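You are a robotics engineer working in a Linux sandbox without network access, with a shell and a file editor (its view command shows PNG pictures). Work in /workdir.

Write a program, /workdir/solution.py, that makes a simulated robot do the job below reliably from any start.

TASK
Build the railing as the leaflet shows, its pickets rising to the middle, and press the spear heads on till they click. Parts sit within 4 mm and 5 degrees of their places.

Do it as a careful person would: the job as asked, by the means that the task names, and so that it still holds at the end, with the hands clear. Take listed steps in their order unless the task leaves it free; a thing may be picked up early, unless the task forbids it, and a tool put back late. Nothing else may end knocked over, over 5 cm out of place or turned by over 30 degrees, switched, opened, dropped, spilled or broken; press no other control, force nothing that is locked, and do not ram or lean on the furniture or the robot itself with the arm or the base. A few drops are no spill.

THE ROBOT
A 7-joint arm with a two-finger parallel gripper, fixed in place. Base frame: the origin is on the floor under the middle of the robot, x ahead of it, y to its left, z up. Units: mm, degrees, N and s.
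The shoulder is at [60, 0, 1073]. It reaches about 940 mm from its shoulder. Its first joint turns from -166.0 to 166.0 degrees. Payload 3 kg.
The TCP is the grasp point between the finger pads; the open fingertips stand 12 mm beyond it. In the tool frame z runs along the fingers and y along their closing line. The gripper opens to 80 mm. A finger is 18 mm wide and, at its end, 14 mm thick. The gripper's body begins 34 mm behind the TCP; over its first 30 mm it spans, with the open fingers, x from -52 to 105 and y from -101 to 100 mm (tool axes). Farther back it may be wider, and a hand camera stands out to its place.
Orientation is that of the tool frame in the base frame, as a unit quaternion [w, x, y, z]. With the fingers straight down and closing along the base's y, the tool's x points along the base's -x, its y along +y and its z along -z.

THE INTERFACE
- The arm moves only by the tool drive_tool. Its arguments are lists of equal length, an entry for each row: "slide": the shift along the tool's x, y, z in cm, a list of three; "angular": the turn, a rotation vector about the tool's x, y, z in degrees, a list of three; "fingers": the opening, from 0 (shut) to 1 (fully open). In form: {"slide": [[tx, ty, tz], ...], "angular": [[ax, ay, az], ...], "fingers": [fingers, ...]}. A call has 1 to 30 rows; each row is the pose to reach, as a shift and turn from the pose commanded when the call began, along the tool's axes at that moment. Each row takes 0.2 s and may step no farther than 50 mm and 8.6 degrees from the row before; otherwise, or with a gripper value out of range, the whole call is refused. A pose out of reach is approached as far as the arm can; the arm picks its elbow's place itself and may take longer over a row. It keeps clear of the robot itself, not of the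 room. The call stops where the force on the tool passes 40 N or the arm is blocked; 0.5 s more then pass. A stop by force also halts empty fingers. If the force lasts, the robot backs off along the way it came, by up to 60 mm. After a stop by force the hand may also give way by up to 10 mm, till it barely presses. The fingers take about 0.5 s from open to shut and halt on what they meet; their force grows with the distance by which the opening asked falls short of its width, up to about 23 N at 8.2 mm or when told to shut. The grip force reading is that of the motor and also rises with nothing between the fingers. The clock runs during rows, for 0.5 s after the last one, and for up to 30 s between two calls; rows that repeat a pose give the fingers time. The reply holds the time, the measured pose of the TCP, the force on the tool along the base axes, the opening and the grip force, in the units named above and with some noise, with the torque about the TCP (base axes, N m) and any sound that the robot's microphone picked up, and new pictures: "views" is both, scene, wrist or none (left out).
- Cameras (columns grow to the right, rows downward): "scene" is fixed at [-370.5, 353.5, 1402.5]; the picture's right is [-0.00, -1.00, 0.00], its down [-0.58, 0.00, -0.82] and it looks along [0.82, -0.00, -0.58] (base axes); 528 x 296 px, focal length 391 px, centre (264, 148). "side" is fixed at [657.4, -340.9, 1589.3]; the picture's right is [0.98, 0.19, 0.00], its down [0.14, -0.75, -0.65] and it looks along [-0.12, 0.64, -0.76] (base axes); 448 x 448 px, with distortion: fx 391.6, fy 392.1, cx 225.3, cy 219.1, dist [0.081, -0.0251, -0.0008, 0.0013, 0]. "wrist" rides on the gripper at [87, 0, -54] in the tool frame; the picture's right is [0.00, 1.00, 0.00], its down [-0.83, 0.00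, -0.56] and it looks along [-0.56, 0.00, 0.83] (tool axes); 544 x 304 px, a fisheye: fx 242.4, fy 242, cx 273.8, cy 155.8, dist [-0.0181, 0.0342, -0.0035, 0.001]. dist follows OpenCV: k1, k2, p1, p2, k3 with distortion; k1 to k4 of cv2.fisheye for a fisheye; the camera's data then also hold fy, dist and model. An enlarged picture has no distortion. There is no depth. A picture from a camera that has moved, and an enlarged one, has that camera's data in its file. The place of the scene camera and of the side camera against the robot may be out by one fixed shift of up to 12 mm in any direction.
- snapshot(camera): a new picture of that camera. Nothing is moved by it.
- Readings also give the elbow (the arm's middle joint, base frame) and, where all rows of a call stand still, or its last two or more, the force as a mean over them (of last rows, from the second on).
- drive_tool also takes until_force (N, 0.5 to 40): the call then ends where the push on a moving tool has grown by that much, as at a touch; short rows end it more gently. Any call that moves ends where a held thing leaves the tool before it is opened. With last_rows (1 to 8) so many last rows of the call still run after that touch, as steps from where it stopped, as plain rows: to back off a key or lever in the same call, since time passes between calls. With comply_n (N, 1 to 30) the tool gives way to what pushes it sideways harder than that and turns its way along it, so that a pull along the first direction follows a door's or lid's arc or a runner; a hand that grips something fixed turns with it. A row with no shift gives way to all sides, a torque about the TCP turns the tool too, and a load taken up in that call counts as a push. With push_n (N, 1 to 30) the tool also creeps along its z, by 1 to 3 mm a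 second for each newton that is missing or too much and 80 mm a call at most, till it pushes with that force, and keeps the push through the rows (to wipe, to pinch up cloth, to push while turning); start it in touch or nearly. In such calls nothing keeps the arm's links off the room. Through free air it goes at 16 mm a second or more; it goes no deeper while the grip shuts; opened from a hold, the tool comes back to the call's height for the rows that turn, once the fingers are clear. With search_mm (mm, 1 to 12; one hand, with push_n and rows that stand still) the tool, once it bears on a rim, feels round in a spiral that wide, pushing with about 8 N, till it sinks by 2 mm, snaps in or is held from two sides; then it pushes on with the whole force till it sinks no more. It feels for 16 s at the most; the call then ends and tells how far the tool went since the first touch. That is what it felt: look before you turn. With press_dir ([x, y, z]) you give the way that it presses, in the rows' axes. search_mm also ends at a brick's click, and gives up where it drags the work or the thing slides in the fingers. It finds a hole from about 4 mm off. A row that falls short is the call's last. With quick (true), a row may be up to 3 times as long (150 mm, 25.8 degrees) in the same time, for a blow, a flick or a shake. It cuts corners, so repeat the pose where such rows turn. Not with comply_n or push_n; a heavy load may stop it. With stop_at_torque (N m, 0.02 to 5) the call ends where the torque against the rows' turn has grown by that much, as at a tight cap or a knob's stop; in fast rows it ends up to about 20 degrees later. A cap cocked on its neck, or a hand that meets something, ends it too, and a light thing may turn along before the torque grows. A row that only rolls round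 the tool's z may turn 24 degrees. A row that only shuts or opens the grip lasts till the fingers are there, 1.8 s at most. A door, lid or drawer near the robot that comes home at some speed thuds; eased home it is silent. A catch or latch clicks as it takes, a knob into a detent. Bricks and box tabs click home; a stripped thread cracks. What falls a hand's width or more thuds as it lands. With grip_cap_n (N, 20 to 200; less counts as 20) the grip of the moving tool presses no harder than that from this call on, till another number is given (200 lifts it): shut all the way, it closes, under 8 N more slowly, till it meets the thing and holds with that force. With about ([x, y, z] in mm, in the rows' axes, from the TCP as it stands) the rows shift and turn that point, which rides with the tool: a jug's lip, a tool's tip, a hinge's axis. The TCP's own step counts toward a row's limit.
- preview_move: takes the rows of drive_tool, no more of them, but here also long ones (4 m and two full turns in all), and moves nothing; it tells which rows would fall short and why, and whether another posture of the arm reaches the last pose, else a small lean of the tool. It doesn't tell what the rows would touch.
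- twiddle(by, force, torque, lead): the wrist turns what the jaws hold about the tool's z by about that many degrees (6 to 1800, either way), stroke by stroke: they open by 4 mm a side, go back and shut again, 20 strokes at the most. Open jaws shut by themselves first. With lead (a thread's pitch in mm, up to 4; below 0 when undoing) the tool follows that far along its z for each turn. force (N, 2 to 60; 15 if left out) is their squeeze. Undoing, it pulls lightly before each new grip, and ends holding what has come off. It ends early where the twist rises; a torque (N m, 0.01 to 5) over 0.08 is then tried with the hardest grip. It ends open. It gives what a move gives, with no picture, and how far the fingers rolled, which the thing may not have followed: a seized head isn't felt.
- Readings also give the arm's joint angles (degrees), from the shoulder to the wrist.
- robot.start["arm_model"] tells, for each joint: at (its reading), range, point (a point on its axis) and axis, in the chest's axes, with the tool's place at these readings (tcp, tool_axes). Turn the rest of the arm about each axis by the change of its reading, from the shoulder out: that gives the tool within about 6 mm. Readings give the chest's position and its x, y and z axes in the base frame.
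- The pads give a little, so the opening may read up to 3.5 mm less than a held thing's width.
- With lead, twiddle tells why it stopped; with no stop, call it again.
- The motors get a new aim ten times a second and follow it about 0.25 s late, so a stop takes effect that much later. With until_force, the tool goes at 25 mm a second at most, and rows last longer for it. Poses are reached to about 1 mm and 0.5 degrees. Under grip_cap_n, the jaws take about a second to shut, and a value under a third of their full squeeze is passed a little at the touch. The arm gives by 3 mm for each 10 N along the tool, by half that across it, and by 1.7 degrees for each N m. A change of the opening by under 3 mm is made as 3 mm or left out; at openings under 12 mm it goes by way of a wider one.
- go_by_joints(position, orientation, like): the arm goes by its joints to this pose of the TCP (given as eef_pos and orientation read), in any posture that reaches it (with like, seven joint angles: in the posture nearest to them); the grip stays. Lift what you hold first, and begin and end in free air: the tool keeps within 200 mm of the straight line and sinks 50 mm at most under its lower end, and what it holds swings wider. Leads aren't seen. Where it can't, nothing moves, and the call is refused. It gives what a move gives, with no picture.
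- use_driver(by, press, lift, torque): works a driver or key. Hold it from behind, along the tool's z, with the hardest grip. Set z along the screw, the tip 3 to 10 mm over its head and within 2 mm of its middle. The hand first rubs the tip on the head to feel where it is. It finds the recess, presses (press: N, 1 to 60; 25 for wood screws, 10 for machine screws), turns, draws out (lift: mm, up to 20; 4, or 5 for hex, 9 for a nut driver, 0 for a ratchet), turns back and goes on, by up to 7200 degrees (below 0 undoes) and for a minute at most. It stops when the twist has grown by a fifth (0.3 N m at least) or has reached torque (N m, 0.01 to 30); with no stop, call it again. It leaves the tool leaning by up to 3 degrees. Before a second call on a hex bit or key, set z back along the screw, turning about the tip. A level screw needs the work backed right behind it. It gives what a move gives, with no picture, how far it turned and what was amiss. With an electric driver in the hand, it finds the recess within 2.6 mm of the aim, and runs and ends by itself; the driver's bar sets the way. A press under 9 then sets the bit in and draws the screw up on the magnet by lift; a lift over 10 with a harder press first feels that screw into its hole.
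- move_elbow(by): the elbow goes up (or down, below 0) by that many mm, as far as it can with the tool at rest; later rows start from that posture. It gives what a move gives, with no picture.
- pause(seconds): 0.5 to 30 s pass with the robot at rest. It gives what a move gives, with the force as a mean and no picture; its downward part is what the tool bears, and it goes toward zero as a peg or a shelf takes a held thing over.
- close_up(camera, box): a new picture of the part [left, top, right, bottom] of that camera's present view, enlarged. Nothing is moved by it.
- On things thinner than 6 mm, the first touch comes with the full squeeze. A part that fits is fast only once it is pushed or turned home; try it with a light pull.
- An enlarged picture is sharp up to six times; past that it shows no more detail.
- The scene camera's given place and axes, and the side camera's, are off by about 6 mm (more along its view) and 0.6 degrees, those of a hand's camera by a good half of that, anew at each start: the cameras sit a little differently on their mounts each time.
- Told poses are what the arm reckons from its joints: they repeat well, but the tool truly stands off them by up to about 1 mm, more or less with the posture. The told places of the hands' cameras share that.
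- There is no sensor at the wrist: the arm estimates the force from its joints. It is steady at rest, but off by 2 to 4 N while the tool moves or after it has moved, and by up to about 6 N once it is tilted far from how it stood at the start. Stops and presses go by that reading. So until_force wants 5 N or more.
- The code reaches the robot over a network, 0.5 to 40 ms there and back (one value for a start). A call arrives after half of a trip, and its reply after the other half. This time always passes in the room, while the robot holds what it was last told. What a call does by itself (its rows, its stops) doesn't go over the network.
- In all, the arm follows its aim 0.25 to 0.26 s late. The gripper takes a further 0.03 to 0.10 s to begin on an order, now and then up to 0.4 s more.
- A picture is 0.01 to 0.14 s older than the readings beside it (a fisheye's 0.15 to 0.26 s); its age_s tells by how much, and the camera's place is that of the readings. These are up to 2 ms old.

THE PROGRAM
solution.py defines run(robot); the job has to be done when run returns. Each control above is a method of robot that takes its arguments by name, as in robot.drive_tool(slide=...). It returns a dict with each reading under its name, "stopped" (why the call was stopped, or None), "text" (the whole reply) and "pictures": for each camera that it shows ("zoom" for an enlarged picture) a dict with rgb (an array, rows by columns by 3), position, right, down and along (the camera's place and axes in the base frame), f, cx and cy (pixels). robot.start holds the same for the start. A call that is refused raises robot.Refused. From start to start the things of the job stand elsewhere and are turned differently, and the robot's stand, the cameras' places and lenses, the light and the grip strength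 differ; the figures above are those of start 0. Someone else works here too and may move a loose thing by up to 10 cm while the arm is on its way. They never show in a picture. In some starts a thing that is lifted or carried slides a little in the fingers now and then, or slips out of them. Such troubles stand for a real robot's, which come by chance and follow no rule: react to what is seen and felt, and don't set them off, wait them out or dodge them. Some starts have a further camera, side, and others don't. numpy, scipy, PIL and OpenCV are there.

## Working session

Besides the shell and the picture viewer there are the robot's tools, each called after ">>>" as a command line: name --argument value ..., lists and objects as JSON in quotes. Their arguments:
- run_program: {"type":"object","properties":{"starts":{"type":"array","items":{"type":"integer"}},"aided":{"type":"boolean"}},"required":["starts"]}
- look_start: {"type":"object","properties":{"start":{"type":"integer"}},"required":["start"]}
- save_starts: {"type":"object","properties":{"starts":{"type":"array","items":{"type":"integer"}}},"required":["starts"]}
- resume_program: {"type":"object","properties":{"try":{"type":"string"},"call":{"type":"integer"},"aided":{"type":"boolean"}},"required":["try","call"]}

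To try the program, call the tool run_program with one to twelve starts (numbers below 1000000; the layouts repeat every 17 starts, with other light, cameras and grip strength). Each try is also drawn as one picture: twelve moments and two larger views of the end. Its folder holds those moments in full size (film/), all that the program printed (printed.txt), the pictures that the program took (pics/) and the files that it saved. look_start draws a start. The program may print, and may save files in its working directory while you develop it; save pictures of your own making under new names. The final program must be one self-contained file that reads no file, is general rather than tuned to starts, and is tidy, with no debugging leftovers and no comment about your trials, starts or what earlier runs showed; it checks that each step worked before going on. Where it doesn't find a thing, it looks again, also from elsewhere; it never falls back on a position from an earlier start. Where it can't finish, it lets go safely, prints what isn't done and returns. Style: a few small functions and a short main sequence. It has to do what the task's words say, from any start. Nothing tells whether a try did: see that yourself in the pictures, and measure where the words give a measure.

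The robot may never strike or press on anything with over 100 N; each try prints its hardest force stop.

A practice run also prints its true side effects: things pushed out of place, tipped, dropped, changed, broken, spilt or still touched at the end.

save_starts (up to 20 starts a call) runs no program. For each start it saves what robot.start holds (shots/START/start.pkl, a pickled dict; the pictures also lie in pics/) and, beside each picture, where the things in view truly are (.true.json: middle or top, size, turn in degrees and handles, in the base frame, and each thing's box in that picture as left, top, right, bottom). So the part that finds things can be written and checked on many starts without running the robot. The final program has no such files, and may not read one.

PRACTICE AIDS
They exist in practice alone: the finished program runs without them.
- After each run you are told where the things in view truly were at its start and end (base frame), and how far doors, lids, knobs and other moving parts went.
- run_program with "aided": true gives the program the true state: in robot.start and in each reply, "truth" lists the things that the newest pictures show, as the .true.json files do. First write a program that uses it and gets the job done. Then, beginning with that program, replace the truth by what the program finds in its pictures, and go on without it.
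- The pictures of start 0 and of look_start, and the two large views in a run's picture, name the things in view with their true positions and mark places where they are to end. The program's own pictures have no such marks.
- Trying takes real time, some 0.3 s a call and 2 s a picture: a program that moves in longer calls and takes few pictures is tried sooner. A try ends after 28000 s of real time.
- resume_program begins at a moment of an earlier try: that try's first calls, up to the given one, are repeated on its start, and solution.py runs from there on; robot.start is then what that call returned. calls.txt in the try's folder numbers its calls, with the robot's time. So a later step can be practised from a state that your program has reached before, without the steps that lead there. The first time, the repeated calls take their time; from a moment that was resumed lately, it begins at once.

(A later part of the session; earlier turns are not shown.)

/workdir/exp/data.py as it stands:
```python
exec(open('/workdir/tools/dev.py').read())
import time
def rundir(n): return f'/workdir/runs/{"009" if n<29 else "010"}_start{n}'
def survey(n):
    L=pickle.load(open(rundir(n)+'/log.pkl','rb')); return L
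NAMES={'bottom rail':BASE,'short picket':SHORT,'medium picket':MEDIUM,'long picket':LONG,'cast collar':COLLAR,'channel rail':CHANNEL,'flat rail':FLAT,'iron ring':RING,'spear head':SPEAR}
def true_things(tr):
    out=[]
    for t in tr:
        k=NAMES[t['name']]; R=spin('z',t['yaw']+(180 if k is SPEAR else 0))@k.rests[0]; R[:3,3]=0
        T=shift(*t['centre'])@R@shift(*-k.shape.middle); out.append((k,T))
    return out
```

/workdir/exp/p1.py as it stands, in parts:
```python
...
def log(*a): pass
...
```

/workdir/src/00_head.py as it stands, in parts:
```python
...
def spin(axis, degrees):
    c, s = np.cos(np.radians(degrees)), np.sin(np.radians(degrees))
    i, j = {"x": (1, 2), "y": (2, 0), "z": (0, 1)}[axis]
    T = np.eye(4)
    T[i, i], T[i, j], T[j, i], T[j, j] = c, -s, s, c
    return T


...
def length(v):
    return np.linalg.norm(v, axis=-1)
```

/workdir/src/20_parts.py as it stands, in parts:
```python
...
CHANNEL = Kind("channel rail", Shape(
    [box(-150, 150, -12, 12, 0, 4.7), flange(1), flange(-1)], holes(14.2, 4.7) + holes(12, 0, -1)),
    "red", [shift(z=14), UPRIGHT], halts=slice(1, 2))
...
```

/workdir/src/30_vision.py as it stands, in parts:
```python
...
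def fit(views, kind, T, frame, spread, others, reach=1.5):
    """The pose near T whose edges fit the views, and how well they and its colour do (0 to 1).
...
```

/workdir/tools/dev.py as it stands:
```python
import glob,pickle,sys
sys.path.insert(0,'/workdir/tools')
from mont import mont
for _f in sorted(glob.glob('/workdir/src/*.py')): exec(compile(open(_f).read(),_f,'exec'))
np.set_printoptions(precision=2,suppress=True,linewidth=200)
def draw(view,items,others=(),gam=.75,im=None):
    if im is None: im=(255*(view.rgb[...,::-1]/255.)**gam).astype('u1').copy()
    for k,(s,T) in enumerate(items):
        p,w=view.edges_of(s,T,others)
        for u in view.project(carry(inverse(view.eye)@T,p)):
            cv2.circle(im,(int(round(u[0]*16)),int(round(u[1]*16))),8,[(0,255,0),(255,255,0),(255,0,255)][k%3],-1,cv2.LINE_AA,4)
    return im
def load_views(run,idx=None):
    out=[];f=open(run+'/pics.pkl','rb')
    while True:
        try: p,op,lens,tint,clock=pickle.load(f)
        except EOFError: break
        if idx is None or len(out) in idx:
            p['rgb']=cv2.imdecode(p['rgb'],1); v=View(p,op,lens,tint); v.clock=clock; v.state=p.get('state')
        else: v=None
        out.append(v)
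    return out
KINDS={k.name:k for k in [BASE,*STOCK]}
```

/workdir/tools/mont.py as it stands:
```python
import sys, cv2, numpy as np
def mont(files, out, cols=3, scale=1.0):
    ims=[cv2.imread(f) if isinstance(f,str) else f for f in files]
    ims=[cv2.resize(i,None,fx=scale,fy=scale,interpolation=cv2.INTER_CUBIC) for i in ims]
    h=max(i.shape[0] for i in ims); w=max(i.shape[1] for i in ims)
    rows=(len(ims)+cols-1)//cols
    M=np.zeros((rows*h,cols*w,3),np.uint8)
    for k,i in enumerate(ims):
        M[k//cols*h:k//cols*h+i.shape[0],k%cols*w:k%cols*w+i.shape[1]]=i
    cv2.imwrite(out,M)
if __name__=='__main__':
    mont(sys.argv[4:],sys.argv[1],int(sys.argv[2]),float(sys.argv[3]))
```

```bash
cd /workdir; export OMP_NUM_THREADS=1 OPENBLAS_NUM_THREADS=1; cat > exp/r1.py <<'E'
exec(open('/workdir/tools/dev.py').read())
for run in sys.argv[1:]:
    idx={};last=None
    for l in open(run+'/log.txt'):
        if l.startswith('   pic'): last=int(l.split()[1])
        if l.startswith('  lower ring') and 'rise 0' not in l: idx[last]=float(l.split()[3])
    if not idx: continue
    vs=load_views(run,list(idx)); line=run[-2:]
    for i,low in idx.items():
        v=vs[i]; th=[(KINDS[n],v.tool@inverse(v.state['hold']) if h else T,h,p) for n,T,h,p in v.state['things']]
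        R=[t[1] for t in th if t[2]][0]; k=[j for j,t in enumerate(th) if t[0] is CHANNEL][0]; C=th[k][1]; n=C[:3,1]
        others=[(t[0].shape,t[1]) for j,t in enumerate(th) if j!=k]
        T,s=fit([v],CHANNEL,C,C,(1,1.5,.2,.05,.05,.4),others)
        tr=v.state['truth']; r=min([t for t in tr if 'ring' in t['name']],key=lambda t:length(R[:3,3]-t['centre'])); c=[t for t in tr if 'channel' in t['name']]
        if not c: continue
        c=c[0]; nt=spin('z',c['yaw'])[:3,1]; nt*=np.sign(nt@n)
        true=(np.array(r['centre'])-c['centre'])@nt; est=(R[:3,3]-C[:3,3])@n; est2=(R[:3,3]-T[:3,3])@T[:3,1]
        line+=f" | lo{low:.0f} base {true-est:+.1f} chan {true-est2:+.1f} s{s:.2f}"
    print(line,flush=True)
E
python exp/r1.py runs/016_start* runs/017_start6[3-4] > tmp/c1.txt & python exp/r1.py runs/017_start6[5-9] runs/017_start7[01] > tmp/c2.txt; wait; cat tmp/c1.txt tmp/c2.txt; sed -n 1,200p exp/p1.py | sed -n 28,70p | cut -c1-220
```

```text
51 | lo11 base +1.5 chan +0.9 s0.51 | lo31 base +0.3 chan +0.3 s0.56 | lo10 base -2.1 chan -1.5 s0.47 | lo25 base -0.4 chan -0.6 s0.50
59 | lo7 base +1.1 chan +1.0 s0.65 | lo31 base +0.7 chan +0.3 s0.62 | lo30 base +0.7 chan +0.1 s0.58 | lo10 base +0.3 chan +0.3 s0.50
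60 | lo11 base +1.5 chan +1.3 s0.47 | lo31 base +1.2 chan +0.9 s0.46 | lo31 base -0.4 chan -0.4 s0.44 | lo12 base -0.8 chan -0.8 s0.39
61 | lo11 base -0.4 chan +0.6 s0.45 | lo12 base +0.2 chan +0.4 s0.55 | lo32 base -0.4 chan -0.3 s0.48 | lo31 base -0.5 chan -0.5 s0.45
63 | lo12 base -2.3 chan -2.8 s0.58 | lo11 base -1.6 chan -0.9 s0.49 | lo32 base -1.9 chan -2.3 s0.56 | lo32 base -2.6 chan -1.3 s0.52 | lo37 base -4.3 chan -4.3 s0.00
64 | lo34 base +0.3 chan +0.1 s0.66 | lo36 base +0.8 chan +0.2 s0.59 | lo31 base +0.7 chan +0.3 s0.53 | lo11 base +1.2 chan +2.2 s0.56
65 | lo33 base -0.4 chan +0.0 s0.53 | lo37 base -1.6 chan -1.2 s0.41 | lo30 base -0.7 chan -0.6 s0.46 | lo10 base -1.1 chan -0.7 s0.42
66 | lo10 base -0.2 chan -0.2 s0.47 | lo11 base -0.2 chan -1.2 s0.59 | lo31 base +0.4 chan +0.8 s0.53 | lo30 base +0.1 chan +0.2 s0.48
67 | lo12 base +0.7 chan +0.3 s0.55 | lo32 base +0.2 chan +0.1 s0.54 | lo32 base +0.1 chan +0.0 s0.53 | lo12 base +1.1 chan +0.5 s0.40
69 | lo10 base +0.1 chan +0.7 s0.46 | lo31 base +0.1 chan +0.7 s0.48 | lo11 base -0.5 chan -0.5 s0.56 | lo32 base -1.0 chan -0.6 s0.45
70 | lo33 base +1.3 chan +0.4 s0.67 | lo36 base +0.6 chan -0.1 s0.55 | lo30 base +0.7 chan -0.1 s0.54 | lo10 base +0.2 chan -0.1 s0.49
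71 | lo10 base -0.3 chan -0.9 s0.63 | lo30 base +0.1 chan +1.0 s0.66 | lo31 base +0.1 chan -0.0 s0.49 | lo11 base +0.1 chan +0.0 s0.43
    for step in steps:
        line=''; todo=sorted(step,key=lambda p:-length(p.T[:2,3]-chain.shoulder[:2])); n=0
        while todo:
            place=todo[0]; n+=1
            kind=place.kind; puts=lanes(R(),place,GRIPS[kind]); loose=[t for t in things if t.kind is kind and not t.place]
            picks={t:lanes(R(t),at(t),list(puts)) for t in loose}
            plans=[(l.cost+puts[g].cost,t,l,puts[g]) for t in loose for g,l in picks[t].items()]
            if not plans:
                picks={t:lanes(R(t),at(t),GRIPS[kind]) for t in loose}
                on=by_way_of_halts(R(),kind,GRIPS[kind],puts)
                plans=[(l.cost+on[g].cost,t,l,on[g]) for t in loose for g,l in picks[t].items() if g in on]
            if not plans or n>15:
                line+=f' [FAIL puts {len(puts)} picks {[len(p) for p in picks.values()]} r {[round(length(t.middle[:2]-chain.shoulder[:2])) for t in loose]}]'
                loose[0].T=place.T; loose[0].place=place; todo.pop(0); ok=False; continue
            c,t,a,b=min(plans,key=lambda e:e[0])
            w1=R().route(q,a.q,80,None); w2=R(t).route(a.q,b.q,round(a.grip.width),(kind.shape,inverse(a.hold)))
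            line+=f' |g{GRIPS[kind].index(a.grip)} {desc(a,R(t))}>{desc(b,R(t))}'+('' if w1 else ' NOWAY1')+('' if w2 else ' NOWAY2'); q=b.q
            t.T=b.place.T
            if b.place is place: t.place=place; todo.pop(0)
            else: line+=' HALT'
        say(kind.name[-6:],line)
    return ok
if __name__=='__main__':
  for n in eval(sys.argv[1]):
    t0=time.time(); print('== layout',n); simulate(*scene(n),lambda *a:print(*a,flush=True)); print(round(time.time()-t0),'s')
```

```bash
cd /workdir; ls; wc -l src/*; cat src/00_head* src/05_dev* src/10_shape* src/20_parts* src/25_hand*
```

```text
exp
pics
runs
shots
solution.py
src
start0
tmp
tools
   64 src/00_head.py
   34 src/05_dev.py
   81 src/10_shape.py
   65 src/20_parts.py
   78 src/25_hand.py
  260 src/30_vision.py
  184 src/35_table.py
   81 src/40_chain.py
  177 src/45_plan.py
   87 src/50_arm.py
   17 src/55_survey.py
  382 src/60_work.py
 1510 total
"""Builds the border railing of the leaflet.

Every part is known by its shape. Its pose is measured by fitting that shape to the edges in the
wrist camera's pictures: before it is picked, while it is held over its place, and once it is left
there. Grips are chosen from many by reach and by room for the arm. Units are mm, degrees and N.
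"""
import itertools
from collections import namedtuple
from functools import cache, cached_property, lru_cache

import cv2
import numpy as np
from numpy.linalg import inv as inverse
from scipy.spatial import ConvexHull, KDTree
from scipy.spatial.transform import Rotation


# ---------------------------------------------------------------- poses

def pose(turn=np.eye(3), place=(0, 0, 0)):
    T = np.eye(4)
    T[:3, :3], T[:3, 3] = turn, place
    return T


def shift(x=0.0, y=0.0, z=0.0):
    return pose(place=(x, y, z))


def spin(axis, degrees):
    c, s = np.cos(np.radians(degrees)), np.sin(np.radians(degrees))
    i, j = {"x": (1, 2), "y": (2, 0), "z": (0, 1)}[axis]
    T = np.eye(4)
    T[i, i], T[i, j], T[j, i], T[j, j] = c, -s, s, c
    return T


def nudge(v):
    """The pose of a shift v[:3] and a rotation vector v[3:]."""
    return pose(cv2.Rodrigues(np.radians(np.asarray(v[3:], float)))[0], v[:3])


def apart(A, B):
    """The nudge that takes A to B, in A's axes."""
    D = inverse(A) @ B
    return np.r_[D[:3, 3], Rotation.from_matrix(D[:3, :3]).as_rotvec(degrees=True)]


def carry(T, points):
    return np.asarray(points, float) @ T[:3, :3].T + T[:3, 3]


def heading(v):
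    return np.degrees(np.arctan2(v[1], v[0]))


def wrap(angle, period=360):
    return (angle + period / 2) % period - period / 2


def length(v):
    return np.linalg.norm(v, axis=-1)


import pickle, time  #DEV
np.set_printoptions(precision=2, suppress=True, linewidth=200)  #DEV
PICS, LOGFILE, ARMS = [], [], []  #DEV
SKIP = ('clock', 'eef_pos', 'orientation', 'force', 'torque', 'finger_gap', 'finger_force', 'joint angles', 'elbow', 'chest position', 'chest axes', "joints allow a turn about the tool's z of")  #DEV
def log(*a):  #DEV
    if not LOGFILE: LOGFILE.append(open('log.txt', 'w'))  #DEV
    print(*[round(float(x), 2) if isinstance(x, (float, np.floating)) else x for x in a], file=LOGFILE[0], flush=True)  #DEV
def note_move(arm, T):  #DEV
    r = arm.reply  #DEV
    log('   mv', TRUTH.get('calls'), r['clock'], np.array(r['eef_pos']), 'err', apart(T, arm.measured), 'F', r['force'], 'gap', r['finger_gap'], r['finger_force'], 'q', arm.q.round().astype(int), r['stopped'] or '', *[l for l in r['text'].split('\n') if l.split(':')[0] not in SKIP])  #DEV
def note_view(arm, view, picture):  #DEV
    view.number = len(PICS); PICS.append(0)  #DEV
    w = ARMS[0]; state = dict(things=[(t.kind.name, t.T, t is w.held, bool(t.place)) for t in w.things], hold=w.hold, truth=TRUTH.get('now'))  #DEV
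    with open('pics.pkl', 'ab') as f: pickle.dump((dict(picture, state=state, rgb=cv2.imencode('.png', picture['rgb'])[1]), view.opening, arm.lens, arm.table_tint, arm.reply['clock']), f)  #DEV
    log('   pic', view.number, 'f', view.f)  #DEV
TRUTH = {}  #DEV
class Spy:  #DEV
    def __init__(self, robot): self.robot, self.calls = robot, 0  #DEV
    def __getattr__(self, name):  #DEV
        f = getattr(self.robot, name)  #DEV
        if name in ('start', 'Refused'): return f  #DEV
        def call(**k):  #DEV
            self.calls += 1; TRUTH['calls'] = self.calls; r = f(**k)  #DEV
            if r.get('truth'): TRUTH['now'] = r['truth']  #DEV
            return r  #DEV
        return call  #DEV
def truly(kind, T):  #DEV
    m = carry(T, kind.shape.middle); c = [t for t in TRUTH.get('now', []) if t['name'].endswith(kind.name)]  #DEV
    if not c: return ''  #DEV
    t = min(c, key=lambda t: length(m - t['centre']))  #DEV
    return f"TRUE {(m - t['centre']).round(1)} tilt {t['tilt']}" if length(m - t['centre']) < 120 else ''  #DEV
def note_things(work):  #DEV
    log('things', {k.name: sum(t.kind is k for t in work.things) - n for k, n in STOCK.items() if sum(t.kind is k for t in work.things) != n}, 'z', work.table.centre[2], 'cpu', time.process_time())  #DEV
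    with open('things.pkl', 'ab') as f: pickle.dump(([(t.kind.name, t.T) for t in work.things], work.table.T, work.table.half, work.table.centre), f)  #DEV
# ---------------------------------------------------------------- shapes

def box(x0, x1, y0, y1, z0, z1):
    return np.array(list(itertools.product((x0, x1), (y0, y1), (z0, z1))), float)


def square(width, z, x=0.0):
    return np.array([(x + i * width / 2, j * width / 2, z) for i, j in ((1, 1), (-1, 1), (-1, -1), (1, -1))])


def circle(width, z, x=0.0, y=0.0, corners=32):
    a = np.arange(corners) * 2 * np.pi / corners
    return np.c_[x + width / 2 * np.cos(a), y + width / 2 * np.sin(a), np.full(corners, z)]


def stack(section, *levels):
    return np.vstack([section(width, z) for width, z in levels])


class Shape:
    """A thing made of convex solids, with outlines (corners, facing along z) drawn on it.

    points lie on its edges, core inside it (outside a bore along z) and halo round it.
    """

    def __init__(self, solids, outlines=(), step=2.0, bore=0.0):
        self.solids, self.corners, self.step, self.planes, edges = solids, np.vstack(solids), step, [], []
        for corners in solids:
            hull = ConvexHull(corners)
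            self.planes.append(np.unique(hull.equations.round(4), axis=0))
            for i, (face, neighbours) in enumerate(zip(hull.simplices, hull.neighbors)):
                for k, j in enumerate(neighbours):
                    if j > i and hull.equations[i, :3] @ hull.equations[j, :3] < 0.9999:
                        edges.append((*corners[np.delete(face, k)], *hull.equations[[i, j], :3]))
        for corners, facing in outlines:
            edges += [(a, b, (0, 0, facing), (0, 0, 0)) for a, b in zip(corners, np.roll(corners, 1, 0))]
        rows, dense = [], []
        for a, b, one, other in edges:
            count = max(1, round(min(length(b - a) / step, 3 * np.sqrt(length(b - a) / step))))
            rows += [(a + (b - a) * (k + 0.5) / count, (b - a) / length(b - a), one, other) for k in range(count)]
            dense.append(np.linspace(a, b, 2 + int(length(b - a) / step)))
        self.points, self.ways, self.one, self.other = np.array(rows, float).transpose(1, 0, 2)
        self.sharp = np.sum(self.one * self.other, 1) < 0.9
        self.low, self.high = self.corners.min(0), self.corners.max(0)
        self.middle = (self.low + self.high) / 2
        cloud = np.random.default_rng(0).uniform(self.low - 8 * step, self.high + 8 * step, (20000, 3))
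        depth = np.maximum(self.gap(cloud), bore / 2 - length(cloud[:, :2]))
        self.core, self.halo = cloud[depth < -0.4 * step], cloud[(depth > 3 * step) & (depth < 7 * step)]
        self.skin = np.vstack([thinned(np.vstack([self.corners, *dense]), 2 * step),
                               thinned(cloud[(depth < 0) & (depth > -2 * step)], 4 * step)])

    def hides(self, eye, points):
        """Which of the points lie behind this thing, seen from the eye."""
        hidden = np.zeros(len(points), bool)
        for planes in self.planes:
            out = planes[:, :3] @ eye + planes[:, 3] + 0.15
            rate = (points - eye) @ planes[:, :3].T
            cross = -out / np.where(abs(rate) < 1e-9, 1e-9, rate)
            enter = np.where(rate < 0, cross, 0).max(1)
            hidden |= np.maximum(enter, 0) < np.where(rate >= 0, cross, 1).min(1).clip(max=1)
        return hidden

    def lift_over(self, points, up, margins):
        """How far this thing must go along up to be clear of the points by their margins, and to stay so."""
        lift = 0.0
        for planes in self.planes:
            rate = planes[:, :3] @ up + 1e-9
            cross = (points @ planes[:, :3].T + planes[:, 3] - margins[:, None]) / rate
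            leave, enter = cross[:, rate < 0].min(1), cross[:, rate > 0].max(1)
            lift = leave[leave > enter].max(initial=lift)
        return lift

    def gap(self, points):
        """How far each point lies outside this thing, at the least."""
        return np.min([(points @ planes[:, :3].T + planes[:, 3]).max(-1) for planes in self.planes], 0)


def thinned(points, cell):
    return points[np.unique(np.floor(points / cell), axis=0, return_index=True)[1]]


# ---------------------------------------------------------------- the parts

PITCH, SEAT, BEAM = 64, 12, 38        # bottom rail: holes apart, their floor, its top
HOLES = [PITCH * k for k in range(-2, 3)]
SLOTS = [42 * k for k in range(-2, 3)]        # of the picket stand
UPRIGHT, LYING, FLIPPED = np.eye(4), spin("y", 90), spin("x", 180)
QUARTERS = [spin("z", a) for a in (0, 90, 180, 270)]


class Kind:
    """A sort of thing: how it looks, how it can rest on the table and which turns leave it the same."""

    def __init__(self, name, shape, colour, rests, turns=QUARTERS[::2], halts=slice(None)):
        self.name, self.shape, self.colour, self.turns = name, shape, colour, np.array(turns)
        self.rests, self.halts = rests, rests[halts]


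def picket(name, size):
    shape = Shape([stack(square, (10, 0), (10, size - 7), (4, size))])
    return Kind(name, shape, "iron", [shift(z=5), shift(z=5) @ LYING], QUARTERS, slice(1, 2))


def holes(width, z, facing=1):
    return [(square(width, z, x), facing) for x in HOLES]


def flange(side):
    return np.vstack([box(-150, 150, 7.2 * side, 12 * side, 4.7, 8.2),
                      box(-148.5, 148.5, 8.7 * side, 10.5 * side, 9.7, 9.7)])


BASE = Kind("bottom rail", Shape(
    [box(-160, 160, -13, 13, 6, BEAM), box(120, 160, -70, 70, 0, 6), box(-160, -120, -70, 70, 0, 6)],
    holes(14.3, BEAM) + [(circle(9, 6, x, y, 12), 1) for x in (-140, 140) for y in (-52, 52)]), "red", [UPRIGHT])
PICKETS = SHORT, MEDIUM, LONG = picket("short picket", 170), picket("medium picket", 190), picket("long picket", 210)
COLLAR = Kind("collar", Shape(
    [stack(circle, (24.2, 25 * s), (24.2, 20 * s), (19.5, 14 * s)) for s in (1, -1)]
    + [stack(circle, (19.5, -14), (27.5, -8), (30, -3.5), (30, 3.5), (27.5, 8), (19.5, 14))],
    [(square(13.2, 25 * s), s) for s in (1, -1)], 1.5),
    "brass", [shift(z=25), shift(z=15) @ LYING], [q @ f for f in (UPRIGHT, FLIPPED) for q in QUARTERS], slice(1))
CHANNEL = Kind("channel rail", Shape(
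    [box(-150, 150, -12, 12, 0, 4.7), flange(1), flange(-1)], holes(14.2, 4.7) + holes(12, 0, -1)),
    "red", [shift(z=14), UPRIGHT], halts=slice(1, 2))
RING = Kind("ring", Shape(
    [stack(circle, (51, -5.9), (51, 5.9))], [(circle(45, 5.9 * s), s) for s in (1, -1)], 1.5, bore=45),
    "iron", [shift(z=33.5) @ spin("x", 90), shift(z=25.5) @ spin("x", 90), shift(z=6)],
    [spin("z", a) @ f for f in (UPRIGHT, FLIPPED) for a in range(0, 360, 5)], slice(1, 3))
FLAT = Kind("flat rail", Shape([box(-150, 150, -12, 12, -2.5, 2.5)], holes(13.7, 2.5) + holes(13.7, -2.5, -1)),
            "iron", [shift(z=16.5), shift(z=2.5)], [q @ f for f in (UPRIGHT, FLIPPED) for q in QUARTERS[::2]], slice(1, 2))
SPEAR = Kind("spear head", Shape(
    [stack(square, (16.7, 0), (16.7, 20)), stack(square, (17.1, 20), (17.1, 23), (8, 26)),
     stack(square, (8, 26), (18, 34), (2.4, 58))], [(square(13, 0), -1)], 1.0),
    "brass", [shift(z=8.4) @ spin("y", 89), UPRIGHT], QUARTERS)

LEAFLET = Kind("leaflet", Shape([np.array([(x, y, z) for x in (-210, 210) for y, z in ((0, 0), (126, 269), (190, 0))])],
                                step=6.0), "paper", [UPRIGHT], [UPRIGHT])
STAND = Kind("picket stand", Shape([box(-105, 105, -40, 40, 0, 35)], step=3.0), "wood", [UPRIGHT])
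CRADLES = Kind("ring stand", Shape(
    [box(-72, 72, -45, 45, 0, 8)] + [box(x - 23, x + 23, y + 6.7 * s, y + 10.7 * s, 8, 14)
                                     for x in (-42, 42) for y in (-28, 28) for s in (1, -1)]), "wood", [UPRIGHT])
TRESTLE = Kind("trestle", Shape([box(x - 7.5, x + 7.5, -47, 47, 0, 14) for x in (-90, 90)] + [box(-90, 90, -8, 8, 0, 10)]),
               "wood", [UPRIGHT])
POINTED = (LEAFLET, SPEAR, *PICKETS)        # these look different from their two ends


# ---------------------------------------------------------------- the hand and its grips

LENS = shift(87, 0, -54) @ spin("y", -34.26) @ spin("z", 90)        # the wrist camera in the tool's axes
PALM = Shape([np.vstack([box(-20, 20, -101, 100, -34, -34), box(-32, 32, -104, 102, -126, -85)])], step=6.0)
FITTINGS = Shape([box(-52, -25, -21, 21, -88, -44), carry(LENS, box(-14, 14, -14, 14, -30, 0)),
                  np.vstack([box(20, 30, -9, 9, -112, -94), box(86, 104, -9, 9, -84, -68)])], step=6.0)
PAD = np.array([[(8.9, 2, 9.3), (8.9, 9.45, 9.3)], [(8.9, 9.45, 9.3), (8.9, 9.45, -6.3)],      # edges of a black pad
                [(8.9, 7.95, -6.3), (-8.7, 8.25, -5.8)], [(-8.7, 2, -5.8), (-8.7, 8.25, -5.8)]])


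@cache
def fingers(opening):
    half = opening / 2
    return Shape([np.vstack([box(-9, 9, s * half, s * (half + 14), -6, 12),
                             box(-10.5, 10.5, s * (half + 3), s * (half + 26), -40, -30)]) for s in (1, -1)], step=6.0)


def pad_edges(opening):
    """Points on the edges of both pads, and the edges' directions there."""
    ends = np.vstack([(PAD + (0, opening / 2, 0)) * (1, side, 1) for side in (1, -1)])
    spans = ends[:, 1] - ends[:, 0]
    points = ends[:, 0] + np.linspace(0.15, 0.85, 10)[:, None, None] * spans
    return points.reshape(-1, 3), np.tile(spans / length(spans)[:, None], (10, 1))


def hand_pose(place, bearing, tilt=0.0, roll=0.0):
    """The tool pointing down, then tilted towards the bearing; that lowers its camera unless roll is 180."""
    return shift(*place) @ spin("z", bearing) @ spin("y", 180 - tilt) @ spin("z", roll)


class Grip:
    """A way to hold a thing: the tool's pose in the thing's axes, the width held, and a cost for being less sure."""

    def __init__(self, hold, width, cost=0.0):
        self.hold, self.width, self.cost, self.opening = hold, width, cost, round(width) + 11


def grips_at(frame, width, tilts, cost=0.0, yaws=(0,), floor=np.inf):
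    """Grips at a frame's origin, from above in its axes, drawn back so that the fingertips clear a floor that far below."""
    grips = []
    for tilt, yaw in itertools.product(tilts, yaws):
        slant = np.radians(abs(tilt))
        back = max(0, 12 * np.cos(slant) + 9 * np.sin(slant) + 1.6 - floor)
        grips.append(Grip(frame @ hand_pose((0, 0, back), yaw, tilt), width, cost + abs(tilt) / 200))
    return grips


def picket_grips(kind):
    top, middle = shift(z=kind.shape.high[2] - 15), shift(z=kind.shape.middle[2] + 10) @ LYING
    return (grips_at(top, 10, (0, 10, -10, 20, -20, 30, -30)) + grips_at(top, 10, (-40, 40, 50), 0.6)
            + grips_at(middle, 10, (-28, -15, 0, 15), 1.5, BOTH_WAYS, floor=5))


def rail_grips(on_trestle, on_table):
    """on_trestle and on_table tell how far below the rail's origin the fingertips may reach there."""
    return (grips_at(UPRIGHT, 24, (0, 8, -8), floor=on_trestle)
            + grips_at(UPRIGHT, 24, (20, -20, -35), 0.5, floor=on_trestle)
            + [grip for x in (-20, 20) for grip in grips_at(shift(x), 24, (0, 20, -20, -35), 1.5, floor=on_trestle)]
            + grips_at(UPRIGHT, 24, (0, -20), 1.0, floor=on_table))


BOTH_WAYS, EDGEWISE = (0, 180), spin("x", -90)
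GRIPS = {kind: picket_grips(kind) for kind in PICKETS}
GRIPS[COLLAR] = (grips_at(shift(z=1), 30, (-20, -35, -45, -53), 0.0, range(0, 90, 15))
                 + grips_at(shift(z=26), 24, (0, 20, -20, -35), 0.1, range(0, 90, 15))
                 + [grip for yaw in range(0, 90, 15) for grip in grips_at(spin("z", yaw) @ shift(3, 0, 28), 24, (-45,), 0.6)])
GRIPS[CHANNEL], GRIPS[FLAT] = rail_grips(2.6, 0), rail_grips(6, 2.5)
GRIPS[RING] = (grips_at(EDGEWISE @ shift(z=28), 11.8, (0,))                                     # by its faces
               + grips_at(EDGEWISE, 51, (0, -15, -30, -45), 0.5, (90, 270))                     # across it
               + grips_at(UPRIGHT, 51, (0, -20, -45), 0.5, floor=6)
               + grips_at(shift(y=24), 3, (0, -20), 1.0, BOTH_WAYS, floor=6))                   # by its wall
GRIPS[SPEAR] = (grips_at(shift(z=11) @ LYING, 16.7, (-45, -40, -30, -20, -10, 0, 10), 0.0, BOTH_WAYS, floor=8.4)
                + grips_at(shift(z=29) @ LYING, 17.5, (-45, -30, 30), 0.6, BOTH_WAYS, floor=8.4)
                + grips_at(shift(z=29), 17.5, (0, 10, -10, 20, -20, 30, -30), 0.3)
                + grips_at(shift(z=36), 17.5, (-25, -30, -35), 0.8)
                + grips_at(shift(z=29) @ EDGEWISE, 58, (0, -15, -30, -45), 0.8, BOTH_WAYS, floor=8.4))    # by its ends
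```

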